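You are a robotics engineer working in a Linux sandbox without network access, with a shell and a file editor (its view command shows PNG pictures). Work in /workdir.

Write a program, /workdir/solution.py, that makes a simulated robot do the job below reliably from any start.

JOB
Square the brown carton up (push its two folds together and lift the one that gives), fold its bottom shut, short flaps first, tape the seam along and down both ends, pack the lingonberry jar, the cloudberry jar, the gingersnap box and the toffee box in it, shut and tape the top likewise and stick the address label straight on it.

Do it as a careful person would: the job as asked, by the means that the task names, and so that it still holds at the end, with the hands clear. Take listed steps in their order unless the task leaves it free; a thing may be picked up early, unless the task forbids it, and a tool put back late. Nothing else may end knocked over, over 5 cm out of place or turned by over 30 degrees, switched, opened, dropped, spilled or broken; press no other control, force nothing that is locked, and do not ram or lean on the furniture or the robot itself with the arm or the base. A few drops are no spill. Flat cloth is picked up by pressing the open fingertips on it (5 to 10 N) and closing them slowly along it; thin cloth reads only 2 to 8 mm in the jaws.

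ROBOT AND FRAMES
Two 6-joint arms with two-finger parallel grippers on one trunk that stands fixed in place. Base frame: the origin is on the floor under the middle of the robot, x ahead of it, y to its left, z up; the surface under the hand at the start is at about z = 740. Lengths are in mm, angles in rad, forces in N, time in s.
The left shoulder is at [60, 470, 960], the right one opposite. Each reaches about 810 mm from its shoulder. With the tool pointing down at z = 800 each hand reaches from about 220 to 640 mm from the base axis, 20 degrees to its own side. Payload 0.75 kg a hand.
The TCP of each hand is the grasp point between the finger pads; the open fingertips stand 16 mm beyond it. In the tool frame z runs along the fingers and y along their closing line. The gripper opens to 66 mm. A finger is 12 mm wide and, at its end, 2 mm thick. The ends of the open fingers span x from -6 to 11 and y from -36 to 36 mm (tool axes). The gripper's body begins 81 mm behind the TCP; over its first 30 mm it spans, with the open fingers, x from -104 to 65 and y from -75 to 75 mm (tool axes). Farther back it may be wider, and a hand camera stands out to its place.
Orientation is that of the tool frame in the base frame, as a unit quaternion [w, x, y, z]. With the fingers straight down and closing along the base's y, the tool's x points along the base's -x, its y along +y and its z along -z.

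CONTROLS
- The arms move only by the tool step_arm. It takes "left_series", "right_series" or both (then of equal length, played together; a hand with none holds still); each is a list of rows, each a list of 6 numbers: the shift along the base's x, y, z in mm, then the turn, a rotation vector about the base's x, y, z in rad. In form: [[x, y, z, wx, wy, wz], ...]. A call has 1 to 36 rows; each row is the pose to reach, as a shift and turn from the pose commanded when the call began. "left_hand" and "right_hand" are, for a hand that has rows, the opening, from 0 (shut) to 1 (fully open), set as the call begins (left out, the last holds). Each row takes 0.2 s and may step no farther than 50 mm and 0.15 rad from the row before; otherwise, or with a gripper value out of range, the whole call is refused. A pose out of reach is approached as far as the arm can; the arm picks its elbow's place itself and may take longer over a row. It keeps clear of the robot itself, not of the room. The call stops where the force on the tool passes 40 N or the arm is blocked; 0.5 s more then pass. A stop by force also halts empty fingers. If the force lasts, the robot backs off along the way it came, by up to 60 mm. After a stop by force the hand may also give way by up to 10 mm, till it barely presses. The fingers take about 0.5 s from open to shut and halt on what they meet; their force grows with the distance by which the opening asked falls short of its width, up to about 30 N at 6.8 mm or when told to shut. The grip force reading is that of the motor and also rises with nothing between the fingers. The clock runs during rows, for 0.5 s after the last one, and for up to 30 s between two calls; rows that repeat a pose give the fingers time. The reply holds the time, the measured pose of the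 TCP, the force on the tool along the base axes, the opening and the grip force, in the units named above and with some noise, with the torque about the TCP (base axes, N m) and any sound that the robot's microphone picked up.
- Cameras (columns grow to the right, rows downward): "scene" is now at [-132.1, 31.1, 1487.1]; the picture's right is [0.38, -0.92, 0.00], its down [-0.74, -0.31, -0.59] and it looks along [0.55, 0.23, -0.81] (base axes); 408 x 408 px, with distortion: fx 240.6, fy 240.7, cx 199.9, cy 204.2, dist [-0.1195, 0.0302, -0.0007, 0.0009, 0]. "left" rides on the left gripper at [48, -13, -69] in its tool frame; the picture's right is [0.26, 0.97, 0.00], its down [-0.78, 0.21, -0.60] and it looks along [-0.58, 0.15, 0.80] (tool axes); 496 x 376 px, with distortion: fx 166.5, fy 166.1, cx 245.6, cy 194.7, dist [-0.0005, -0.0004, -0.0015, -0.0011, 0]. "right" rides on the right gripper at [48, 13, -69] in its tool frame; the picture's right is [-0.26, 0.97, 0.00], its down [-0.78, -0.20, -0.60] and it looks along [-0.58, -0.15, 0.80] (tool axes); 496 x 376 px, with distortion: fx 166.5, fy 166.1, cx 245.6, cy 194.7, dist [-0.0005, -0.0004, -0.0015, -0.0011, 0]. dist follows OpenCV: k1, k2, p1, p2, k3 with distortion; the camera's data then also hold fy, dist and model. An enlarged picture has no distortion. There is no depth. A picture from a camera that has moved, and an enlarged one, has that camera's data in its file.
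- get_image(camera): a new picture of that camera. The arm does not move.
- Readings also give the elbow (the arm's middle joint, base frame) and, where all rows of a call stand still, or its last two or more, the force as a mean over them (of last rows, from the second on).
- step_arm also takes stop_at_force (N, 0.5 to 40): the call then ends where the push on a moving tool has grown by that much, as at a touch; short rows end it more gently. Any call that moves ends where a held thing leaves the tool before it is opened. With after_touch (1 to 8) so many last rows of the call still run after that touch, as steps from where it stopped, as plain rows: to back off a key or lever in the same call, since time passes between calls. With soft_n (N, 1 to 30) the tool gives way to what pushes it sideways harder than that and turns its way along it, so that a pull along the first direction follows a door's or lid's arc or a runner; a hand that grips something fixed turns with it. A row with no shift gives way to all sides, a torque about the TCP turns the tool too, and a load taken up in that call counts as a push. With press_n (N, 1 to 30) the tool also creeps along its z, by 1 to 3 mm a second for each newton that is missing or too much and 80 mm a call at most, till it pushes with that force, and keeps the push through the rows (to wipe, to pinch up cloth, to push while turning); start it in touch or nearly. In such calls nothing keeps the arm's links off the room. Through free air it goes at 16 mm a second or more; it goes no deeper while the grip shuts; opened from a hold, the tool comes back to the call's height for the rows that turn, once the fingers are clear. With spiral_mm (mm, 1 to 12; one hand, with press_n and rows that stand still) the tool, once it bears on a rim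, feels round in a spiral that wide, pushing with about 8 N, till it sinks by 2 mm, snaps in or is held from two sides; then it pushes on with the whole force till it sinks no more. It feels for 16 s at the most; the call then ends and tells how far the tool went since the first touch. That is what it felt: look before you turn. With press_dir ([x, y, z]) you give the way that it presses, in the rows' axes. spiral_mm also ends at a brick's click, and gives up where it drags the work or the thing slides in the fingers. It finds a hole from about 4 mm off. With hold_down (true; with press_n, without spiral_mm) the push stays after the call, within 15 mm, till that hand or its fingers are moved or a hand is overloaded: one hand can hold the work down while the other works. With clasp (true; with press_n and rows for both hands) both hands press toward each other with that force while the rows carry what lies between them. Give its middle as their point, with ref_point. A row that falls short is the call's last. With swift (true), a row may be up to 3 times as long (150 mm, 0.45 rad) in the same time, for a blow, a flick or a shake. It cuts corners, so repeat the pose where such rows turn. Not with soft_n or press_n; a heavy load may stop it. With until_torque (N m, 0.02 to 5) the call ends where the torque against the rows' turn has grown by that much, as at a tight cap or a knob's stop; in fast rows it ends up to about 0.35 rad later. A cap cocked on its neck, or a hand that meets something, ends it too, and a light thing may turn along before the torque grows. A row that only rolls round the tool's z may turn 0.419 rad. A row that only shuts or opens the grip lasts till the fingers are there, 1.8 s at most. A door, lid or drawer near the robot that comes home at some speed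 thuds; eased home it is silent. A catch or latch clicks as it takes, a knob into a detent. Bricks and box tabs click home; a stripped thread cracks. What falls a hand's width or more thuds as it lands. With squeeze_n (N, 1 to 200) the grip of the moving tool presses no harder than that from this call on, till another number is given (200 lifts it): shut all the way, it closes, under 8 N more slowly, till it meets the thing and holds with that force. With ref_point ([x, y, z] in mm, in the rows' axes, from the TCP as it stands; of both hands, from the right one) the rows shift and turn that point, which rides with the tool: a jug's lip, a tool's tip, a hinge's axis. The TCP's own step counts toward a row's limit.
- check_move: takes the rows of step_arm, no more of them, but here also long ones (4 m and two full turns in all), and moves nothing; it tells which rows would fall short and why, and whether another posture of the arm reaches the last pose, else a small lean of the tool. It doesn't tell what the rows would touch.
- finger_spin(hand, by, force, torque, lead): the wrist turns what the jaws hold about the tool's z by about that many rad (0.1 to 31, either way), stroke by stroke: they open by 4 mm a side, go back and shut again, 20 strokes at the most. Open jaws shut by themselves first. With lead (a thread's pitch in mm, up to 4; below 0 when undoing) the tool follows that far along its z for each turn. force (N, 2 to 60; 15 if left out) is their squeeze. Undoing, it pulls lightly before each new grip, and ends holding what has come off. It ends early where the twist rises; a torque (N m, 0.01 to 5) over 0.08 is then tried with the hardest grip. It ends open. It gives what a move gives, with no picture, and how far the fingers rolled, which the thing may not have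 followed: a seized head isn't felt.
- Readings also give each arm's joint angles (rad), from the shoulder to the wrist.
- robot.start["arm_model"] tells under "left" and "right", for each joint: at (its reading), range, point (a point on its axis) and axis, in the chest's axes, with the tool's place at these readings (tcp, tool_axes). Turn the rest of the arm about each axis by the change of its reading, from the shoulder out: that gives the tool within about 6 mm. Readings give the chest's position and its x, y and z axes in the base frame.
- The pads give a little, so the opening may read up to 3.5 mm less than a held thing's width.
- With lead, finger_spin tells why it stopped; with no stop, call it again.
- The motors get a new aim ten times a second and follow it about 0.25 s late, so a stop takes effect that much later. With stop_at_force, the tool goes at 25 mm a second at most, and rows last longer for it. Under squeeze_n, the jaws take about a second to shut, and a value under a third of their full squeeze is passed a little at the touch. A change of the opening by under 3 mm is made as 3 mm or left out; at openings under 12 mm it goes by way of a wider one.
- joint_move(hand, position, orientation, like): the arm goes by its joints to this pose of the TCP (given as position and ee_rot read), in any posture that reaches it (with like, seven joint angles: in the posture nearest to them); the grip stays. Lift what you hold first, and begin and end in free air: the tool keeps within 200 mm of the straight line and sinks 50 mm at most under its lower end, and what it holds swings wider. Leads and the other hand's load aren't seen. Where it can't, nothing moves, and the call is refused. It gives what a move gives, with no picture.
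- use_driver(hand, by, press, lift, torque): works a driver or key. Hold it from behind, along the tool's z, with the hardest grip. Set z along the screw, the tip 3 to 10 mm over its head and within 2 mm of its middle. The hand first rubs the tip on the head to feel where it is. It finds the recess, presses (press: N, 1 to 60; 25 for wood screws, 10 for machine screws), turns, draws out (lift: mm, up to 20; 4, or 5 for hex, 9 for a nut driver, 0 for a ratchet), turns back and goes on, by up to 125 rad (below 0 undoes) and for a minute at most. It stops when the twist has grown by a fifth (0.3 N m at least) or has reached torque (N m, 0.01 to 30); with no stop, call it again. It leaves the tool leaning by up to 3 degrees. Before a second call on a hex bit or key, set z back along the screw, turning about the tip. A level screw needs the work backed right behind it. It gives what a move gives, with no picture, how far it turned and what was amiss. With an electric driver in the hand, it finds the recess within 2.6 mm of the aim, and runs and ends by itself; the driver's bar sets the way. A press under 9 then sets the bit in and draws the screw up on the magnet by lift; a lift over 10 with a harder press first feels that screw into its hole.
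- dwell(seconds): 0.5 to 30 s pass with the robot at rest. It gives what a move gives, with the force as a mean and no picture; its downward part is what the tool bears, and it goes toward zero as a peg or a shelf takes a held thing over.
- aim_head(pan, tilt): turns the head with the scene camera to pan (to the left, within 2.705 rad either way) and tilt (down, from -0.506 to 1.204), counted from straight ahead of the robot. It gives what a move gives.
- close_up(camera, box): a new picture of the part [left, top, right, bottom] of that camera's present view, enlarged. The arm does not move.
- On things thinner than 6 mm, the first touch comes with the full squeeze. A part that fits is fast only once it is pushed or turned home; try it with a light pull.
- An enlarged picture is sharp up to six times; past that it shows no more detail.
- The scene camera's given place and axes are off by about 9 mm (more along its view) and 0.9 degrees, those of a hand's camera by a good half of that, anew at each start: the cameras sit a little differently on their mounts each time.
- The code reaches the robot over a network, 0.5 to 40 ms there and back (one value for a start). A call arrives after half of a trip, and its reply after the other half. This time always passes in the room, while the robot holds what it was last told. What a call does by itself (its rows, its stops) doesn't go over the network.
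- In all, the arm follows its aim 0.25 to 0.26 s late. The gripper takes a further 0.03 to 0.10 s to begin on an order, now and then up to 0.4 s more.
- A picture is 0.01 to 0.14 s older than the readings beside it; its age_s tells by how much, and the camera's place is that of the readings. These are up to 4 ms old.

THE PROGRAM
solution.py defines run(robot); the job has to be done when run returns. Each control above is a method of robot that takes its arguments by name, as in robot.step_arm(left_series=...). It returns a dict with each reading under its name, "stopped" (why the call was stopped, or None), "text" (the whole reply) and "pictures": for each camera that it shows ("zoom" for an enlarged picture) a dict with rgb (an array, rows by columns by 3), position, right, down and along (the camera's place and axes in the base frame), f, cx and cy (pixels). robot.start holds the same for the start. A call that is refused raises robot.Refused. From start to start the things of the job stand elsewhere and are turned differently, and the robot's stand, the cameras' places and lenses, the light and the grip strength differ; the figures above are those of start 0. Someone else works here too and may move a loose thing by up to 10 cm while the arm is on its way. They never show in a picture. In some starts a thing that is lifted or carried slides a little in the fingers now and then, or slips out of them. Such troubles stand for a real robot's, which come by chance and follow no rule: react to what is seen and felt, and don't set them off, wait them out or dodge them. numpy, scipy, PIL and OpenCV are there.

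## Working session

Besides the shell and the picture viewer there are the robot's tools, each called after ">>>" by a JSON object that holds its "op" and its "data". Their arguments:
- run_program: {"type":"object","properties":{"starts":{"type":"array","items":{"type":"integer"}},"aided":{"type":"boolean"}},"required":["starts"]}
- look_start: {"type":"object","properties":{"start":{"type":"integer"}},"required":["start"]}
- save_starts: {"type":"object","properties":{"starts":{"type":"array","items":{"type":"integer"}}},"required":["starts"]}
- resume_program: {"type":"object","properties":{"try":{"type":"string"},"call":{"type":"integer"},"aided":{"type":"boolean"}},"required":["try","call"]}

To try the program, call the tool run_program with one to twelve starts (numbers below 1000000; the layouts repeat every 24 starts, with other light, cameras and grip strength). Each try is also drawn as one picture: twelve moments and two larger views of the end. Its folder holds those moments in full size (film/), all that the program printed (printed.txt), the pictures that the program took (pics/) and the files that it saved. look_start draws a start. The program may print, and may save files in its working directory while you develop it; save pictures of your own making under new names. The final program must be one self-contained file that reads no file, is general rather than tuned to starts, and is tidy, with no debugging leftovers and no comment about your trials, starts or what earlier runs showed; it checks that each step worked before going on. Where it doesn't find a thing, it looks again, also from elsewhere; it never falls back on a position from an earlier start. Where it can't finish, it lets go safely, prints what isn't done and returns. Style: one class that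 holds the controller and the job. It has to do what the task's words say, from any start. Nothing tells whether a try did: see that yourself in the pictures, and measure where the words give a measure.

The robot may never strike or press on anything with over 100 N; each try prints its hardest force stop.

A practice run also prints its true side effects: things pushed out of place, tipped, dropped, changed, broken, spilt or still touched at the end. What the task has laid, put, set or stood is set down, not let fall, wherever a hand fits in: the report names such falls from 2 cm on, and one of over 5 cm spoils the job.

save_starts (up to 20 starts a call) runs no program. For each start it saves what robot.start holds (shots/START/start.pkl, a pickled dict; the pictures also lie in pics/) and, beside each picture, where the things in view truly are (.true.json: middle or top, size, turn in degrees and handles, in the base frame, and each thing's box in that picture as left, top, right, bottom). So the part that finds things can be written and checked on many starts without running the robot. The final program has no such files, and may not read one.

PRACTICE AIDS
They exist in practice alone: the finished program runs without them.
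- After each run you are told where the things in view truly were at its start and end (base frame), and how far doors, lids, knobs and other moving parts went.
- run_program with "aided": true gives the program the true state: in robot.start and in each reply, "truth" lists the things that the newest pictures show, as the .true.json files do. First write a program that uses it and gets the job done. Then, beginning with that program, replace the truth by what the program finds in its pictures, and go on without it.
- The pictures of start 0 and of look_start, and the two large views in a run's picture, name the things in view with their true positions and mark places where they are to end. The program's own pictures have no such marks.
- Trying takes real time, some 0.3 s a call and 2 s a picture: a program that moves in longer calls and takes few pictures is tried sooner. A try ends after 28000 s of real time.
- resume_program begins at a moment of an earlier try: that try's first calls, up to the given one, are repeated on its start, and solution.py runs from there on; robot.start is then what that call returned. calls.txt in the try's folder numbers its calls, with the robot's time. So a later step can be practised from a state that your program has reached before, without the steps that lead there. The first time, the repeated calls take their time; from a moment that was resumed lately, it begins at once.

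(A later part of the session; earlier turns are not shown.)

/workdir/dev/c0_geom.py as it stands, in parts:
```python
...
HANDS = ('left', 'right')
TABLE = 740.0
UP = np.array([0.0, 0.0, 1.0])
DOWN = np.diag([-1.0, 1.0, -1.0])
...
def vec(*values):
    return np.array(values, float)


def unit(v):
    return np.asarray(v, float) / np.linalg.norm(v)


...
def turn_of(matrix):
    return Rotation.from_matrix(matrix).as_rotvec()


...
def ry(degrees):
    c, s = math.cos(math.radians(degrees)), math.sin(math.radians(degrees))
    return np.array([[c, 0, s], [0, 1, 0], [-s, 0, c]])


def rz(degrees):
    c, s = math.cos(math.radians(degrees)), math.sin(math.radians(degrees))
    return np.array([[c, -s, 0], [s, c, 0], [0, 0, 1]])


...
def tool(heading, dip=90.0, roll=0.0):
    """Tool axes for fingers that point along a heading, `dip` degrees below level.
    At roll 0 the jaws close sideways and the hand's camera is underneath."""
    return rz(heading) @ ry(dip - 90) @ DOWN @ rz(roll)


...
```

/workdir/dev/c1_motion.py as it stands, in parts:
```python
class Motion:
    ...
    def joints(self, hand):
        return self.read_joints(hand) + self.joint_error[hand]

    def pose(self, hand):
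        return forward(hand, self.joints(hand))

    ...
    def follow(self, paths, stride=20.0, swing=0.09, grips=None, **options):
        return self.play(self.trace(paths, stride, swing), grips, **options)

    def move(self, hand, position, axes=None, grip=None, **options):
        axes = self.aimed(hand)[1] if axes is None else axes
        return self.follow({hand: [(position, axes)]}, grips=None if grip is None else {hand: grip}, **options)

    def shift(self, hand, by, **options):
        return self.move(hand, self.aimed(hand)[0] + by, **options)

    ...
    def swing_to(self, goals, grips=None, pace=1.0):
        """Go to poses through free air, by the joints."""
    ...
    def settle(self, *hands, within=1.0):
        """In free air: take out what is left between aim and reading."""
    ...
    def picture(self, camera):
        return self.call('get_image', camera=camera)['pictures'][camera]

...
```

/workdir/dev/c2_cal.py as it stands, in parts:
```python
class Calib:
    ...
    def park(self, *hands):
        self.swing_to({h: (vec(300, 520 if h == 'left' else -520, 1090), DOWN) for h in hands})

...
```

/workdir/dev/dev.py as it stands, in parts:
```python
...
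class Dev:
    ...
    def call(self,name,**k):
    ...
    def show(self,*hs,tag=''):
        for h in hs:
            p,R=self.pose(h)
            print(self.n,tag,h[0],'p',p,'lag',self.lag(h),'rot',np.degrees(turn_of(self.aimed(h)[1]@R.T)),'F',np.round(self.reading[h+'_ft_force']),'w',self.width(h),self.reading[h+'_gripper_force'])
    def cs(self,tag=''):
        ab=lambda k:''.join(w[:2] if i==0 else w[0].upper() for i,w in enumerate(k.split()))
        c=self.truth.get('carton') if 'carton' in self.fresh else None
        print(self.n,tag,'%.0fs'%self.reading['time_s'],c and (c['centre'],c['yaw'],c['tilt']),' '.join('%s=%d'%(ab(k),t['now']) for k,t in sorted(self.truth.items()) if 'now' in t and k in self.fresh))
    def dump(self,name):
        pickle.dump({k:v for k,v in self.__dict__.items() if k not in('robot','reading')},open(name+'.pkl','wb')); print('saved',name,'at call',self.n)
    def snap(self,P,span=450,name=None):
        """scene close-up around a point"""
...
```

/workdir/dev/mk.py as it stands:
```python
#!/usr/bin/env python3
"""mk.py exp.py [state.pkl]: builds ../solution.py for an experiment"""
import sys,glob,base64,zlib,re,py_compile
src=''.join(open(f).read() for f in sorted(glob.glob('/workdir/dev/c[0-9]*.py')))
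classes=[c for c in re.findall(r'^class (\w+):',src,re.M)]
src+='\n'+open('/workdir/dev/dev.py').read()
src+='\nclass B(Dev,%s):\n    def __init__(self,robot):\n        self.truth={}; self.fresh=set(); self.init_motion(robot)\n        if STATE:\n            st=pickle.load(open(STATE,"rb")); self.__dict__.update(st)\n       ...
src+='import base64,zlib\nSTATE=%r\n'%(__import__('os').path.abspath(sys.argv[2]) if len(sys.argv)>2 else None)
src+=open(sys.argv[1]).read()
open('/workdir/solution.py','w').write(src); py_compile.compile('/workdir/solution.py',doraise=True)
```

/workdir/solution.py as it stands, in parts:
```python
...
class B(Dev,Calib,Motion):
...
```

View /workdir/pics/m.png

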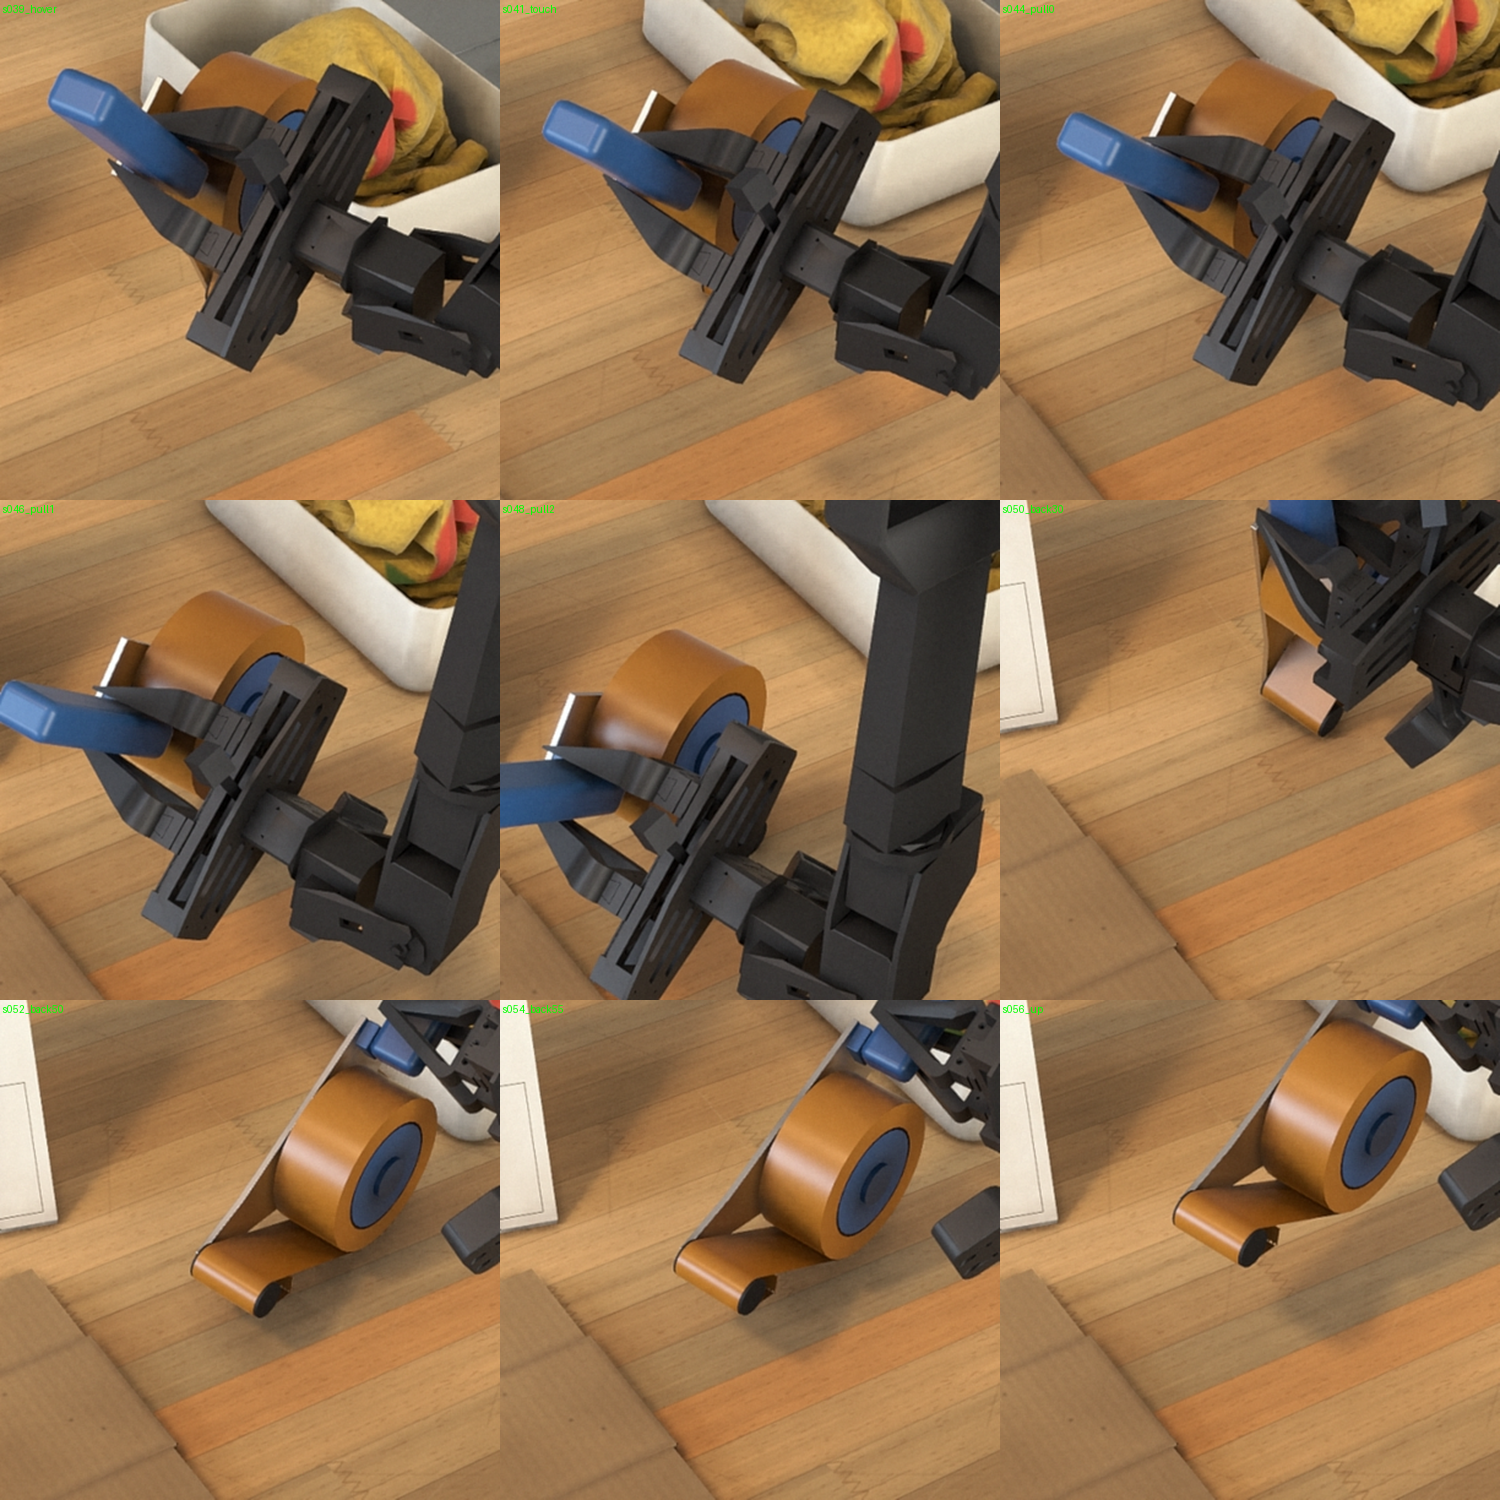

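```bash
cd /workdir/dev; cat >> dev.py <<'E'

tcp=lambda tip,R:(tip-14*R[:,2],R)
def gun(roller,travel,theta,dip=0,pinch=vec(-38,-18,-7)):
    t=rz(travel)[:,0]; c,s=math.cos(math.radians(theta)),math.sin(math.radians(theta))
    x=-c*UP-s*t; y=-c*t+s*UP; G=np.column_stack([x,y,np.cross(x,y)])
    return roller+G@(pinch-vec(141.5,-50.5,0)), G@ry(-dip)@DOWN
def gun_truth(b):
    g=b.truth['blue tape gun']
    if not g['handles']: return vec(0,0,0),np.eye(3)
    C=vec(*g['centre']); d=unit(vec(*g['handles'][0])-C); y=b.pose('right')[1][:,1]
    z=unit(np.cross(-d,y)); G=np.column_stack([-d,np.cross(z,-d),z])@rz(-math.degrees(math.atan2(18,94)))
    return C+G@vec(141.5,-50.5,0),G
def gun_show(b,tag=''):
    r,G=gun_truth(b); p,R=b.pose('right')
    print('    roller',r,'in hand',R.T@(r-p),'twist',np.degrees(turn_of(R.T@G@DOWN)),'qlag',(b.aim['right']-b.joints('right'))*1000,[ (k,v) for k,v in b.truth.items() if 'tape' in k and 'gun' not in k])
E
cat > e8.py <<'E'
def run(robot):
    b=B(robot)
    tr=105; t=rz(tr)[:,0]; P=vec(465,-350,753+12+9.5)
    def rep(tag,Q):
        b.show('right',tag=tag); b.snap(Q,300,tag); gun_show(b); b.picture('left')
    b.move('right',*gun(vec(480,-400,840),150,0))
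    RL=tool(-90,50)
    b.swing_to({'left':tcp(vec(442,-60,800),RL)},{'left':66}); b.move('left',*tcp(vec(442,-60,747),RL)); b.show('left')
    b.move('right',*gun(P+50*UP,tr,20)); rep('hover',P+60*UP)
    b.move('right',*gun(P-5*UP,tr,20),stride=8); rep('touch',P+30*UP)
    b.dump('touch')
    for k in range(3):
        b.shift('right',t*35,stride=6); rep('pull%d'%k,P+t*60+40*UP)
    b.dump('pulled')
    b.shift('right',vec(0,0,30),stride=6); rep('lift',P+t*60+40*UP)
    Q=P+t*105+30*UP
    b.follow({'right':[gun(Q,tr,th) for th in (10,0,-15,-30)]},stride=10); rep('back30',Q)
    b.follow({'right':[gun(Q+t*10,tr,-50)]},stride=10); rep('back50',Q)
    b.follow({'right':[gun(Q+t*30+20*UP,tr,-50)]},stride=10); rep('up',Q)
E
python3 mk.py e8.py vert13.pkl && python3 mock.py 8
```

```text
39  l p [444.9 -55.9 768. ] lag [ -2.9   4.9 -10.2] rot [1.  0.9 0. ] F [ 0.  0. -0.] w 66.0 0.0
Traceback (most recent call last):
  File "/workdir/dev/mock.py", line 45, in <module>
    with contextlib.redirect_stdout(o): g['run'](m)
                                        ~~~~~~~~^^^
  File "/workdir/solution.py", line 549, in run
    b.move('right',*gun(P+50*UP,tr,20)); rep('hover',P+60*UP)
    ~~~~~~^^^^^^^^^^^^^^^^^^^^^^^^^^^^^
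  File "/workdir/solution.py", line 287, in move
    return self.follow({hand: [(position, axes)]}, grips=None if grip is None else {hand: grip}, **options)
           ~~~~~~~~~~~^^^^^^^^^^^^^^^^^^^^^^^^^^^^^^^^^^^^^^^^^^^^^^^^^^^^^^^^^^^^^^^^^^^^^^^^^^^^^^^^^^^^^
  File "/workdir/solution.py", line 283, in follow
    return self.play(self.trace(paths, stride, swing), grips, **options)
                     ~~~~~~~~~~^^^^^^^^^^^^^^^^^^^^^^
  File "/workdir/solution.py", line 276, in trace
    raise Failed(f'the {h} hand cannot reach {np.round(goal[h][0])}')
<run_path>.Failed: the right hand cannot reach [ 464. -318. 1004.]
```

```bash
cd /workdir/dev; sed -i "s/tr=105; t=rz(tr)\[:,0\]; P=vec(465,-350/tr=155; t=rz(tr)[:,0]; P=vec(520,-320/" e8.py; python3 mk.py e8.py vert13.pkl && python3 mock.py 8
```

```text
mock ok, 25 s
```

>>> {"op": "resume_program", "data": {"try": "013_start8", "call": 36, "aided": true}}

```text
start 8: the program ran to its end; ended at 74 s after 30 calls; force stops 0; side effects: parcel left is still touched; parcel gun is still touched; picture: runs/015_start8/film.png
truly, at the start (base frame, mm): brown carton middle [442.0, -133.0, 742.0], turned -89.0 degrees; lingonberry jar middle [321.0, 153.0, 781.0], turned 87.0 degrees; brown carton inside top [398.0, -134.0, 813.0], turned -89.0 degrees; cloudberry jar middle [327.0, 263.0, 781.0], turned 87.0 degrees; gingersnap box middle [408.0, 148.0, 768.0], turned 87.0 degrees; toffee box middle [414.0, 258.0, 765.0], turned 87.0 degrees; address label middle [518.0, 76.0, 815.0], turned -84.0 degrees; preserve board middle [366.0, 206.0, 744.0], turned 87.0 degrees; label feeder middle [544.0, 79.0, 777.0], turned -84.0 degrees; brown carton left bottom flap middle [360.0,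 -105.0, 748.0], turned to 0.0 degrees (shut 90.0, open 0.0); brown carton front bottom flap middle [356.0, -135.0, 742.0], turned to 0.0 degrees (shut 90.0, open 0.0); brown carton back bottom flap middle [359.0, -275.0, 751.0], turned to 0.0 degrees (shut 90.0, open 0.0); brown carton left wall middle [442.0, -103.0, 748.0], turned to 2.0 degrees (shut 90.0, open 0.0); brown carton back wall middle [445.0, -273.0, 751.0], turned to 178.0 degrees (shut 90.0, open 0.0); brown carton left top flap middle [524.0, -102.0, 748.0], turned to 0.0 degrees (shut 90.0, open 0.0); brown carton front top flap middle [529.0, -132.0, 742.0], turned to 0.0 degrees (shut 90.0, open 0.0)
truly, at the end (base frame, mm): brown carton middle [445.0, -137.0, 742.0], turned -89.0 degrees; lingonberry jar middle [321.0, 153.0, 781.0], turned 87.0 degrees; brown carton inside top [400.0, -138.0, 813.0], turned -89.0 degrees; cloudberry jar middle [327.0, 263.0, 781.0], turned 87.0 degrees; gingersnap box middle [408.0, 148.0, 768.0], turned 87.0 degrees; toffee box middle [414.0, 258.0, 765.0], turned 87.0 degrees; address label middle [518.0, 76.0, 815.0], turned -84.0 degrees; brown carton left wall middle [444.0, -107.0, 748.0], turned to 2.0 degrees (shut 90.0, open 0.0); blue tape gun middle [510.0, -322.0, 855.0], turned 156.0 degrees; brown carton left bottom flap middle [362.0, -109.0, 748.0], turned to 0.0 degrees (shut 90.0, open 0.0); brown carton left top flap middle [527.0, -106.0, 748.0], turned to 0.0 degrees (shut 90.0, open 0.0); brown carton front bottom flap middle [358.0, -139.0, 742.0], turned to 0.1 degrees (shut 90.0, open 0.0); brown carton front top flap middle [531.0, -136.0, 742.0], turned to 0.1 degrees (shut 90.0, open 0.0); brown carton back top flap middle [533.0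, -276.0, 750.0], turned to 0.4 degrees (shut 90.0, open 0.0); label feeder middle [544.0, 79.0, 777.0], turned -84.0 degrees; brown carton back wall middle [447.0, -277.0, 751.0], turned to 178.0 degrees (shut 90.0, open 0.0)
truly, parts that move: brown carton left bottom flap turns from 90 (shut) to 0 (open) degrees: 0 at the start, 0 to 0 on the way, 0 at the end; brown carton front bottom flap turns from 90 (shut) to 0 (open) degrees: 0 at the start, 0 to 0.1 on the way, 0.1 at the end; brown carton back bottom flap turns from 90 (shut) to 0 (open) degrees: 0 at the start, 0 to 0 on the way, 0 at the end; brown carton left wall turns from 90 (shut) to 0 (open) degrees: 2 at the start, 2 to 2 on the way, 2 at the end; brown carton back wall turns from 90 (shut) to 0 (open) degrees: 178 at the start, 178 to 178 on the way, 178 at the end; brown carton left top flap turns from 90 (shut) to 0 (open) degrees: 0 at the start, 0 to 0 on the way, 0 at the end; brown carton front top flap turns from 90 (shut) to 0 (open) degrees: 0 at the start, 0 to 0.1 on the way, 0.1 at the end; brown carton right wall turns from 90 (shut) to 0 (open) degrees: 2 at the start, 2 to 2 on the way, 2 at the end
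39  l p [443.6 -54.2 767.7] lag [ -1.6   3.2 -10. ] rot [ 0.8  0.4 -0.1] F [-11.  14.  10.] w 65.9 0.2
40 hover r p [ 497.  -299.7  994.5] lag [-2.  -0.9  9.8] rot [-0.3 -1.6 -0.6] F [ 3. -1.  0.] w 21.6 33.4
    roller [ 513.5 -321.6  801.8] in hand [-190.5  -38.1  -11.8] twist [0.  0.4 0.2] qlag [ -0.4 -30.6  12.    7.9  -6.9 -12.3] []
43 touch r p [ 498.6 -299.8  955.6] lag [-3.6 -0.9 -6.3] rot [-0.9  1.1 -0.4] F [-7.  0. 15.] w 21.6 32.8
    roller [ 521.6 -320.1  763.8] in hand [-189.7  -39.8  -13.1] twist [-0.  -0.2  0.3] qlag [ -1.4  -3.6  19.6  -3.5 -16.3  -4. ] []
saved touch at call 45
46 pull0 r p [ 469.3 -286.2  953.4] lag [-6.   0.4 -4.1] rot [-0.1  2.2 -0.3] F [10. -2. -1.] w 21.6 32.9
    roller [ 500.1 -311.5  764. ] in hand [-189.9  -35.1  -13.5] twist [ 0.  -0.3 -0.7] qlag [  2.6 -10.7  27.    1.8 -13.2  19.7] []
49 pull1 r p [ 437.6 -272.6  953.8] lag [-6.1  1.5 -4.6] rot [-0.1  2.7  0.1] F [11.  0.  0.] w 21.6 32.9
    roller [ 470.6 -298.5  764.1] in hand [-190.8  -34.4  -13.4] twist [ 0.  -0.5 -1. ] qlag [  6.1  -8.2  21.9  -0.8 -14.9  29.8] []
52 pull2 r p [ 407.3 -257.9  953.4] lag [-7.5  1.6 -4.1] rot [-0.1  2.9 -0. ] F [12. -1.  0.] w 21.6 33.2
    roller [ 440.6 -283.5  764.1] in hand [-190.3  -34.7  -13.6] twist [ 0.  -0.7 -0.8] qlag [ 10.1 -13.9  27.5   5.7 -18.8  31.8] []
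saved pulled at call 54
55 lift r p [ 402.4 -255.6  967.2] lag [-2.6 -0.7 12.1] rot [ 0.1 -2.  -0.3] F [  2.  -1. -14.] w 21.6 33.4
    roller [ 417.  -282.   774.9] in hand [-190.5  -37.1  -14.8] twist [ 0.  -1.  -0.2] qlag [  1.1 -40.5  11.7   7.1  -2.   -8.6] []
58 back30 r p [ 534.1 -317.1  934.3] lag [ 0.5 -2.   9.4] rot [ 0.3 -0.4 -0.2] F [-12.   2.   2.] w 21.6 33.1
    roller [ 410.3 -277.4  784.8] in hand [-194.3  -36.1  -14.5] twist [ 0.  -0.3 -0.2] qlag [ -4.2 -20.5   2.1   1.1   1.8  13. ] []
61 back50 r p [ 562.8 -330.   885.7] lag [-0.5 -2.   9.3] rot [ 0.5  0.2 -0.1] F [-12.   3.   3.] w 21.6 33.5
    roller [ 400.7 -270.6  784.9] in hand [-196.5  -34.5  -13.7] twist [-0.   0.3 -0. ] qlag [ -4.7 -22.6   8.9  -1.3   3.3  19.3] []
64 up r p [ 545.7 -322.2  901.1] lag [-1.6 -1.3 13.8] rot [ 0.2 -0.6 -0.4] F [ 12.  -2. -15.] w 21.6 33.2
    roller [ 381.2 -264.4  803.4] in hand [-196.3  -35.1  -15. ] twist [ 0.  -0.3 -0.2] qlag [ -2.4 -38.6  19.4   4.9  -1.6   9.3] []
```

```bash
cd /workdir/dev; python3 mont.py L 3 500 's[0-9]*.png'
```

```text
(1500, 1500) 9
```

View /workdir/pics/m.png

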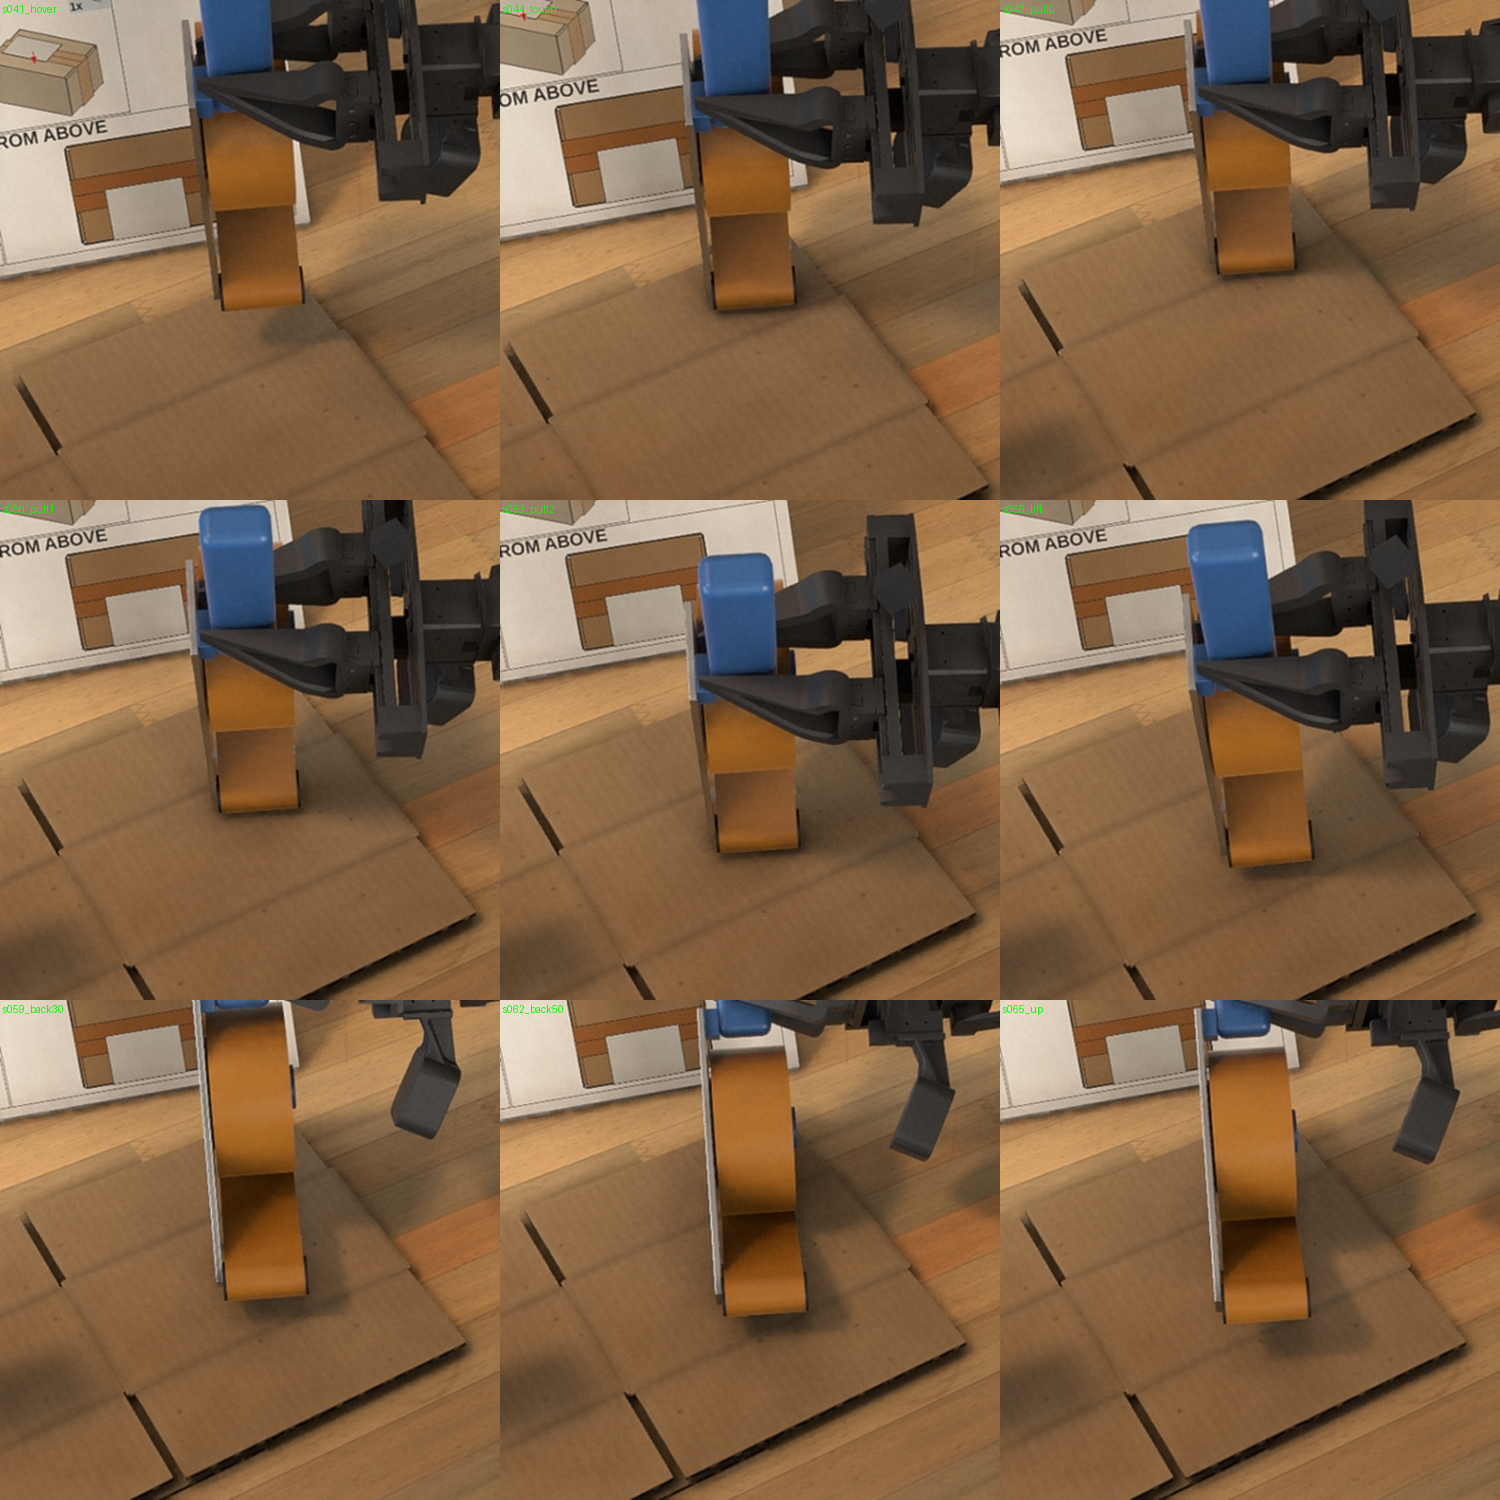

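```bash
cd /workdir/dev; python3 - <<'E'
import glob,cv2,numpy as np
fs=sorted(glob.glob('/workdir/runs/015_start8/pics/*left.png'))[-9:]
ims=[cv2.resize(cv2.imread(f)[170:376,150:380][::-1,::-1],None,fx=2.2,fy=2.2,interpolation=cv2.INTER_CUBIC) for f in fs]
cv2.imwrite('/workdir/pics/m.png',np.vstack([np.hstack(ims[i:i+3]) for i in (3,6)]))
E
```

```text
(no output)
```

View /workdir/pics/m.png

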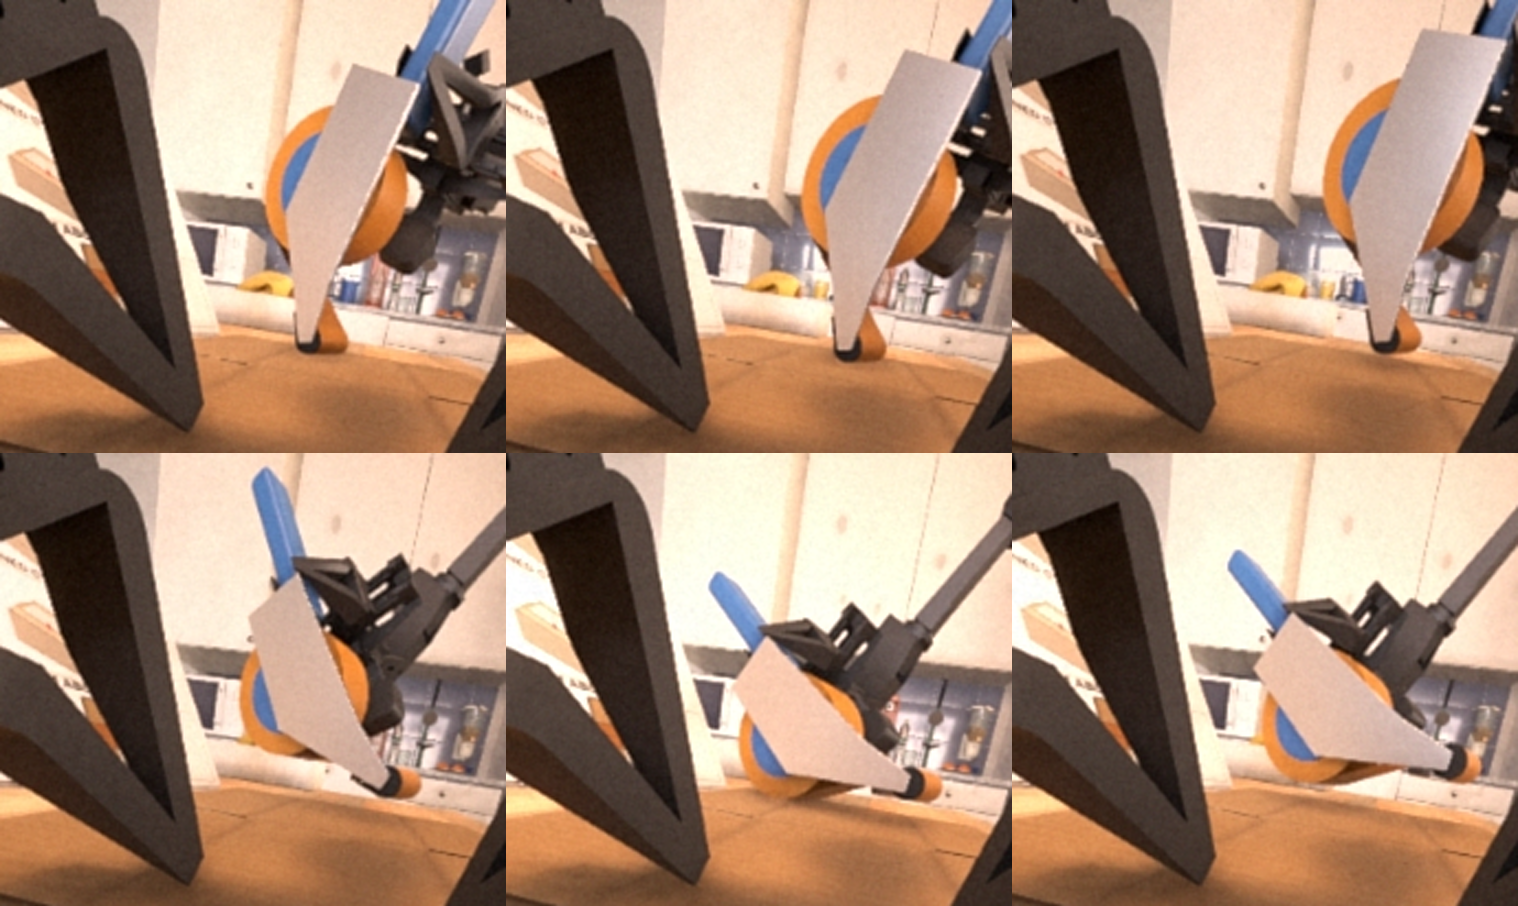

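```bash
cd /workdir/dev; cat >> dev.py <<'E'
def at(point,R,local): return point-R@np.asarray(local,float),R
def cframe(b):
    c=b.truth['carton']; O=vec(*c['centre'][:2],TABLE); Rc=rz(c['yaw']); return (lambda x,y,z:O+Rc@vec(x,y,z)),c['yaw']
E
cat > e9.py <<'E'
def run(robot):
    b=B(robot); b.park(*HANDS); b.call('aim_head',pan=-0.15,tilt=0.85)
    b.picture('scene')
    W,yaw=cframe(b)
    R=tool(yaw+180,80)
    b.swing_to({'right':tcp(W(75,0,60),R)},{'right':66}); b.move('right',*tcp(W(75,0,8),R)); b.show('right')
    b.shift('right',vec(-50,-40,0),stride=10); b.show('right')
    b.shift('right',vec(0,0,100))
    b.snap(W(70,0,50),520,'drag'); b.cs(); b.dump('drag')
    W,yaw=cframe(b)
    RL=tool(yaw,42)
    L=lambda x,z:at(W(x,0,z),RL,(8,0,14))
    def Rr(x,z,dip): return at(W(x,0,z),tool(yaw+180,dip,90),(0,-33*sg,14))
    sg=1 if tool(yaw+180,35,90)[2,1]>0 else -1
    def arc(t,s,dip,i=0):
        c,n=math.cos(math.radians(t)),math.sin(math.radians(t))
        return Rr(100+(140-s)*c+(4-i)*n,4+(140-s)*n-(4-i)*c,dip)
    b.swing_to({'left':L(-125,120),'right':Rr(262,120,35)},{'left':66,'right':66})
    b.follow({'left':[L(-122,15)],'right':[Rr(256,15,35)]}); b.settle(*HANDS)
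    b.follow({'left':[L(-120,1),L(-104,1)],'right':[Rr(254,1.5,35),Rr(232,1.5,35)]},stride=6); b.show(*HANDS)
    b.snap(W(70,0,50),520,'a'); b.cs()
    for t0,t1 in ((5,20),(20,50),(50,90)):
        b.follow({'right':[arc(t,12+t*.15,35+t/9) for t in np.linspace(t0,t1,5)]},stride=8); b.show(*HANDS)
        b.snap(W(70,0,50),520,'t%d'%t1); b.cs()
    b.follow({'right':[arc(90,46.7,45)]},stride=8); b.show(*HANDS); b.picture('scene'); b.cs()
    b.follow({'right':[arc(90,46.7+1,45)]},stride=8); b.show(*HANDS)
    b.dump('sq')
    b.follow({'left':[L(-150,30),L(-230,150)]}); b.snap(W(0,0,50),520,'free'); b.cs()
    V=lambda t,d=1:arc(t,33/math.sin(math.radians(t/2))-4*0+d,t/2)
    for t0,t1 in ((90,110),(110,135),(135,100)):
        b.follow({'right':[V(t) for t in np.linspace(t0,t1,5)[1:]]},stride=8); b.show('right')
        b.snap(W(0,0,50),520,'t%d'%t1); b.cs()
    b.shift('right',rz(yaw)@vec(60,0,70)); b.snap(W(0,0,50),520,'rel'); b.cs()
    b.dump('rel')
E
python3 mk.py e9.py cal8.pkl && python3 mock.py 8
```

```text
mock ok, 45 s
```

>>> {"op": "run_program", "data": {"starts": [8], "aided": true}}

```text
start 8: the program ran to its end; ended at 45 s after 32 calls; force stops 2, the hardest at 44 N; side effects: none; picture: runs/016_start8/film.png
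truly, at the start (base frame, mm): brown carton middle [442.0, -133.0, 742.0], turned -89.0 degrees; lingonberry jar middle [321.0, 153.0, 781.0], turned 87.0 degrees; brown carton inside top [398.0, -134.0, 813.0], turned -89.0 degrees; cloudberry jar middle [327.0, 263.0, 781.0], turned 87.0 degrees; gingersnap box middle [408.0, 148.0, 768.0], turned 87.0 degrees; toffee box middle [414.0, 258.0, 765.0], turned 87.0 degrees; address label middle [518.0, 76.0, 815.0], turned -84.0 degrees; preserve board middle [366.0, 206.0, 744.0], turned 87.0 degrees; label feeder middle [544.0, 79.0, 777.0], turned -84.0 degrees; brown carton left bottom flap middle [360.0, -105.0, 748.0], turned to 0.0 degrees (shut 90.0, open 0.0); brown carton front bottom flap middle [356.0, -135.0, 742.0], turned to 0.0 degrees (shut 90.0, open 0.0); brown carton back bottom flap middle [359.0, -275.0, 751.0], turned to 0.0 degrees (shut 90.0, open 0.0); brown carton left wall middle [442.0, -103.0, 748.0], turned to 2.0 degrees (shut 90.0, open 0.0); brown carton back wall middle [445.0, -273.0, 751.0], turned to 178.0 degrees (shut 90.0, open 0.0); brown carton left top flap middle [524.0, -102.0, 748.0], turned to 0.0 degrees (shut 90.0, open 0.0); brown carton front top flap middle [529.0, -132.0, 742.0], turned to 0.0 degrees (shut 90.0, open 0.0)
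truly, at the end (base frame, mm): brown carton middle [395.0, -168.0, 742.0], turned -88.0 degrees; lingonberry jar middle [321.0, 153.0, 781.0], turned 87.0 degrees; brown carton inside top [350.0, -170.0, 813.0], turned -88.0 degrees; cloudberry jar middle [327.0, 263.0, 781.0], turned 87.0 degrees; gingersnap box middle [408.0, 148.0, 768.0], turned 87.0 degrees; toffee box middle [414.0, 258.0, 765.0], turned 87.0 degrees; address label middle [518.0, 76.0, 815.0], turned -84.0 degrees; brown carton back wall middle [399.0, -308.0, 751.0], turned to 178.0 degrees (shut 90.0, open 0.0); brown carton back bottom flap middle [312.0, -311.0, 751.0], turned to 0.0 degrees (shut 90.0, open 0.0); label feeder middle [544.0, 79.0, 777.0], turned -84.0 degrees; brown carton back top flap middle [485.0, -306.0, 751.0], turned to 0.0 degrees (shut 90.0, open 0.0); preserve board middle [366.0, 206.0, 744.0], turned 87.0 degrees; brown carton left wall middle [394.0, -138.0, 748.0], turned to 2.0 degrees (shut 90.0, open 0.0); brown carton front bottom flap middle [309.0, -171.0, 742.0], turned to 0.1 degrees (shut 90.0, open 0.0); brown carton front top flap middle [481.0, -166.0, 742.0], turned to 0.1 degrees (shut 90.0, open 0.0); brown carton left bottom flap middle [312.0, -141.0, 748.0], turned to 0.0 degrees (shut 90.0, open 0.0)
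truly, parts that move: brown carton left bottom flap turns from 90 (shut) to 0 (open) degrees: 0 at the start, 0 to 0 on the way, 0 at the end; brown carton front bottom flap turns from 90 (shut) to 0 (open) degrees: 0 at the start, 0 to 0.1 on the way, 0.1 at the end; brown carton back bottom flap turns from 90 (shut) to 0 (open) degrees: 0 at the start, 0 to 0 on the way, 0 at the end; brown carton left wall turns from 90 (shut) to 0 (open) degrees: 2 at the start, 2 to 2 on the way, 2 at the end; brown carton back wall turns from 90 (shut) to 0 (open) degrees: 178 at the start, 178 to 178 on the way, 178 at the end; brown carton left top flap turns from 90 (shut) to 0 (open) degrees: 0 at the start, 0 to 0 on the way, 0 at the end; brown carton front top flap turns from 90 (shut) to 0 (open) degrees: 0 at the start, 0 to 0.1 on the way, 0.1 at the end; brown carton back top flap turns from 90 (shut) to 0 (open) degrees: 0 at the start, 0 to 0 on the way, 0 at the end
 the measured one
12  l p [394.8 -46.6 777.8] lag [0. 0. 0.] rot [0. 0. 0.] F [-1.  1. -1.] w 65.9 0.0
12  r p [ 416.3 -418.2  811.3] lag [0. 0. 0.] rot [0. 0. 0.] F [ 1. -0.  2.] w 65.9 0.1
13  22s ([395.0, -168.0, 742.0], -88.0, 0) baBF=0 baTF=0 baW=178 frBF=0 frTF=0 leBF=0 leTF=0 leW=2
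14  l p [394.7 -46.5 777.7] lag [ 0.1 -0.1  0.1] rot [-0.1  0.1  0.1] F [-0.  1.  0.] w 65.9 0.1
14  r p [ 404.5 -379.5  820.2] lag [-2.2  1.6 -2.5] rot [0.  0.6 0.1] F [ 9. -3. -8.] w 65.9 0.1
15  26s ([395.0, -168.0, 742.0], -88.0, 0) baBF=0 baTF=0 baW=178 frBF=0 frTF=0 leBF=0 leTF=0 leW=2
16  l p [394.5 -46.2 776.5] lag [ 0.3 -0.4  1.4] rot [-0.1 -0.   0.1] F [-1.  1. -1.] w 65.9 0.1
16  r p [ 403.  -339.2  870.9] lag [-2.1  1.6 -3. ] rot [0.4 0.7 0.1] F [10. -3. -7.] w 65.9 0.0
17  29s ([395.0, -168.0, 742.0], -88.0, 0) baBF=0 baTF=0 baW=178 frBF=0 frTF=0 leBF=0 leTF=0 leW=2
18  l p [394.5 -46.2 776.5] lag [ 0.3 -0.4  1.4] rot [-0.1 -0.   0.1] F [-1.  0. -0.] w 65.9 0.0
18  r p [ 400.2 -261.   894.8] lag [-2.   2.5 -3. ] rot [ 0.3  0.7 -0.2] F [-1. -0. -6.] w 65.9 0.1
19  32s ([395.0, -168.0, 742.0], -88.0, 0) baBF=0 baTF=0 baW=178 frBF=0 frTF=0 leBF=0 leTF=0 leW=2
20  l p [394.5 -46.2 776.5] lag [ 0.3 -0.4  1.4] rot [-0.1 -0.   0.1] F [-0.  0.  1.] w 65.9 0.1
20  r p [ 401.1 -259.4  876.5] lag [-3.   0.9 -5.9] rot [ 0.3  0.9 -0.2] F [ 3. -0.  4.] w 65.9 0.1
21  33s ([395.0, -168.0, 742.0], -88.0, 0) baBF=0 baTF=0 baW=178 frBF=0 frTF=0 leBF=0 leTF=0 leW=2
22  l p [394.5 -46.2 776.5] lag [ 0.3 -0.4  1.4] rot [-0.1 -0.   0.1] F [-1.  1.  0.] w 65.9 0.0
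22  r p [ 400.1 -259.5  874.2] lag [-1.9  1.  -4.7] rot [ 0.3  0.6 -0.2] F [ 0. -1.  6.] w 65.9 0.1
saved sq at call 22
24  36s ([395.0, -168.0, 742.0], -88.0, 0) baBF=0 baTF=0 baW=178 frBF=0 frTF=0 leBF=0 leTF=0 leW=2
25  r p [ 398.7 -221.   872.9] lag [-1.9  2.1 -4.4] rot [ 0.1  1.  -0.5] F [-10.  -5.   2.] w 65.9 0.0
26  39s ([395.0, -168.0, 742.0], -88.0, 0) baBF=0 baTF=0 baW=178 frBF=0 frTF=0 leBF=0 leTF=0 leW=2
27  r p [ 396.6 -174.5  850.9] lag [-1.4  1.8 -5.5] rot [ 0.1  0.9 -0.4] F [-10.  -7.   2.] w 65.9 0.2
28  41s ([395.0, -168.0, 742.0], -88.0, 0) baBF=0 baTF=0 baW=178 frBF=0 frTF=0 leBF=0 leTF=0 leW=2
29  r p [ 400.6 -240.   875. ] lag [-3.2  1.1 -3.9] rot [ 0.5  0.9 -0.5] F [12.  5. -4.] w 65.9 0.0
30  44s ([395.0, -168.0, 742.0], -88.0, 0) baBF=0 baTF=0 baW=178 frBF=0 frTF=0 leBF=0 leTF=0 leW=2
32  45s ([395.0, -168.0, 742.0], -88.0, 0) baBF=0 baTF=0 baW=178 frBF=0 frTF=0 leBF=0 leW=2
saved rel at call 32
```

```bash
cd /workdir/dev; python3 mont.py L 4 408 's[0-9]*.png'; head -12 $(ls -d ../runs/* | tail -1)/printed.txt
```

```text
(1632, 1224) 10
5  r p [ 445.9 -210.   770.7] lag [-2.6 -0.4 -8.9] rot [-0.2  0.5  0. ] F [ 0. -3. 18.] w 65.9 0.0
6  r p [ 401.9 -244.9  771.4] lag [-8.6 -5.6 -9.6] rot [-1.3  1.8  0.6] F [14.  8.  5.] w 65.5 0.1
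9  13s ([395.0, -168.0, 742.0], -88.0, 0) baBF=0 baTF=0 baW=178 frBF=0 frTF=0 leBF=0 leTF=0 leW=2
saved drag at call 9
STOP 11 stopped in row 6 (right hand): the force on the tool passed its limit at 40 N (the readings are from after the stop); the commanded pose is now the measured one
STOP 12 stopped in row 7 (right hand): the force on the tool passed its limit at 44 N (the readings are from after the stop); the commanded pose is now the measured one
12  l p [394.8 -46.6 777.8] lag [0. 0. 0.] rot [0. 0. 0.] F [-1.  1. -1.] w 65.9 0.0
12  r p [ 416.3 -418.2  811.3] lag [0. 0. 0.] rot [0. 0. 0.] F [ 1. -0.  2.] w 65.9 0.1
13  22s ([395.0, -168.0, 742.0], -88.0, 0) baBF=0 baTF=0 baW=178 frBF=0 frTF=0 leBF=0 leTF=0 leW=2
14  l p [394.7 -46.5 777.7] lag [ 0.1 -0.1  0.1] rot [-0.1  0.1  0.1] F [-0.  1.  0.] w 65.9 0.1
14  r p [ 404.5 -379.5  820.2] lag [-2.2  1.6 -2.5] rot [0.  0.6 0.1] F [ 9. -3. -8.] w 65.9 0.1
15  26s ([395.0, -168.0, 742.0], -88.0, 0) baBF=0 baTF=0 baW=178 frBF=0 frTF=0 leBF=0 leTF=0 leW=2
```

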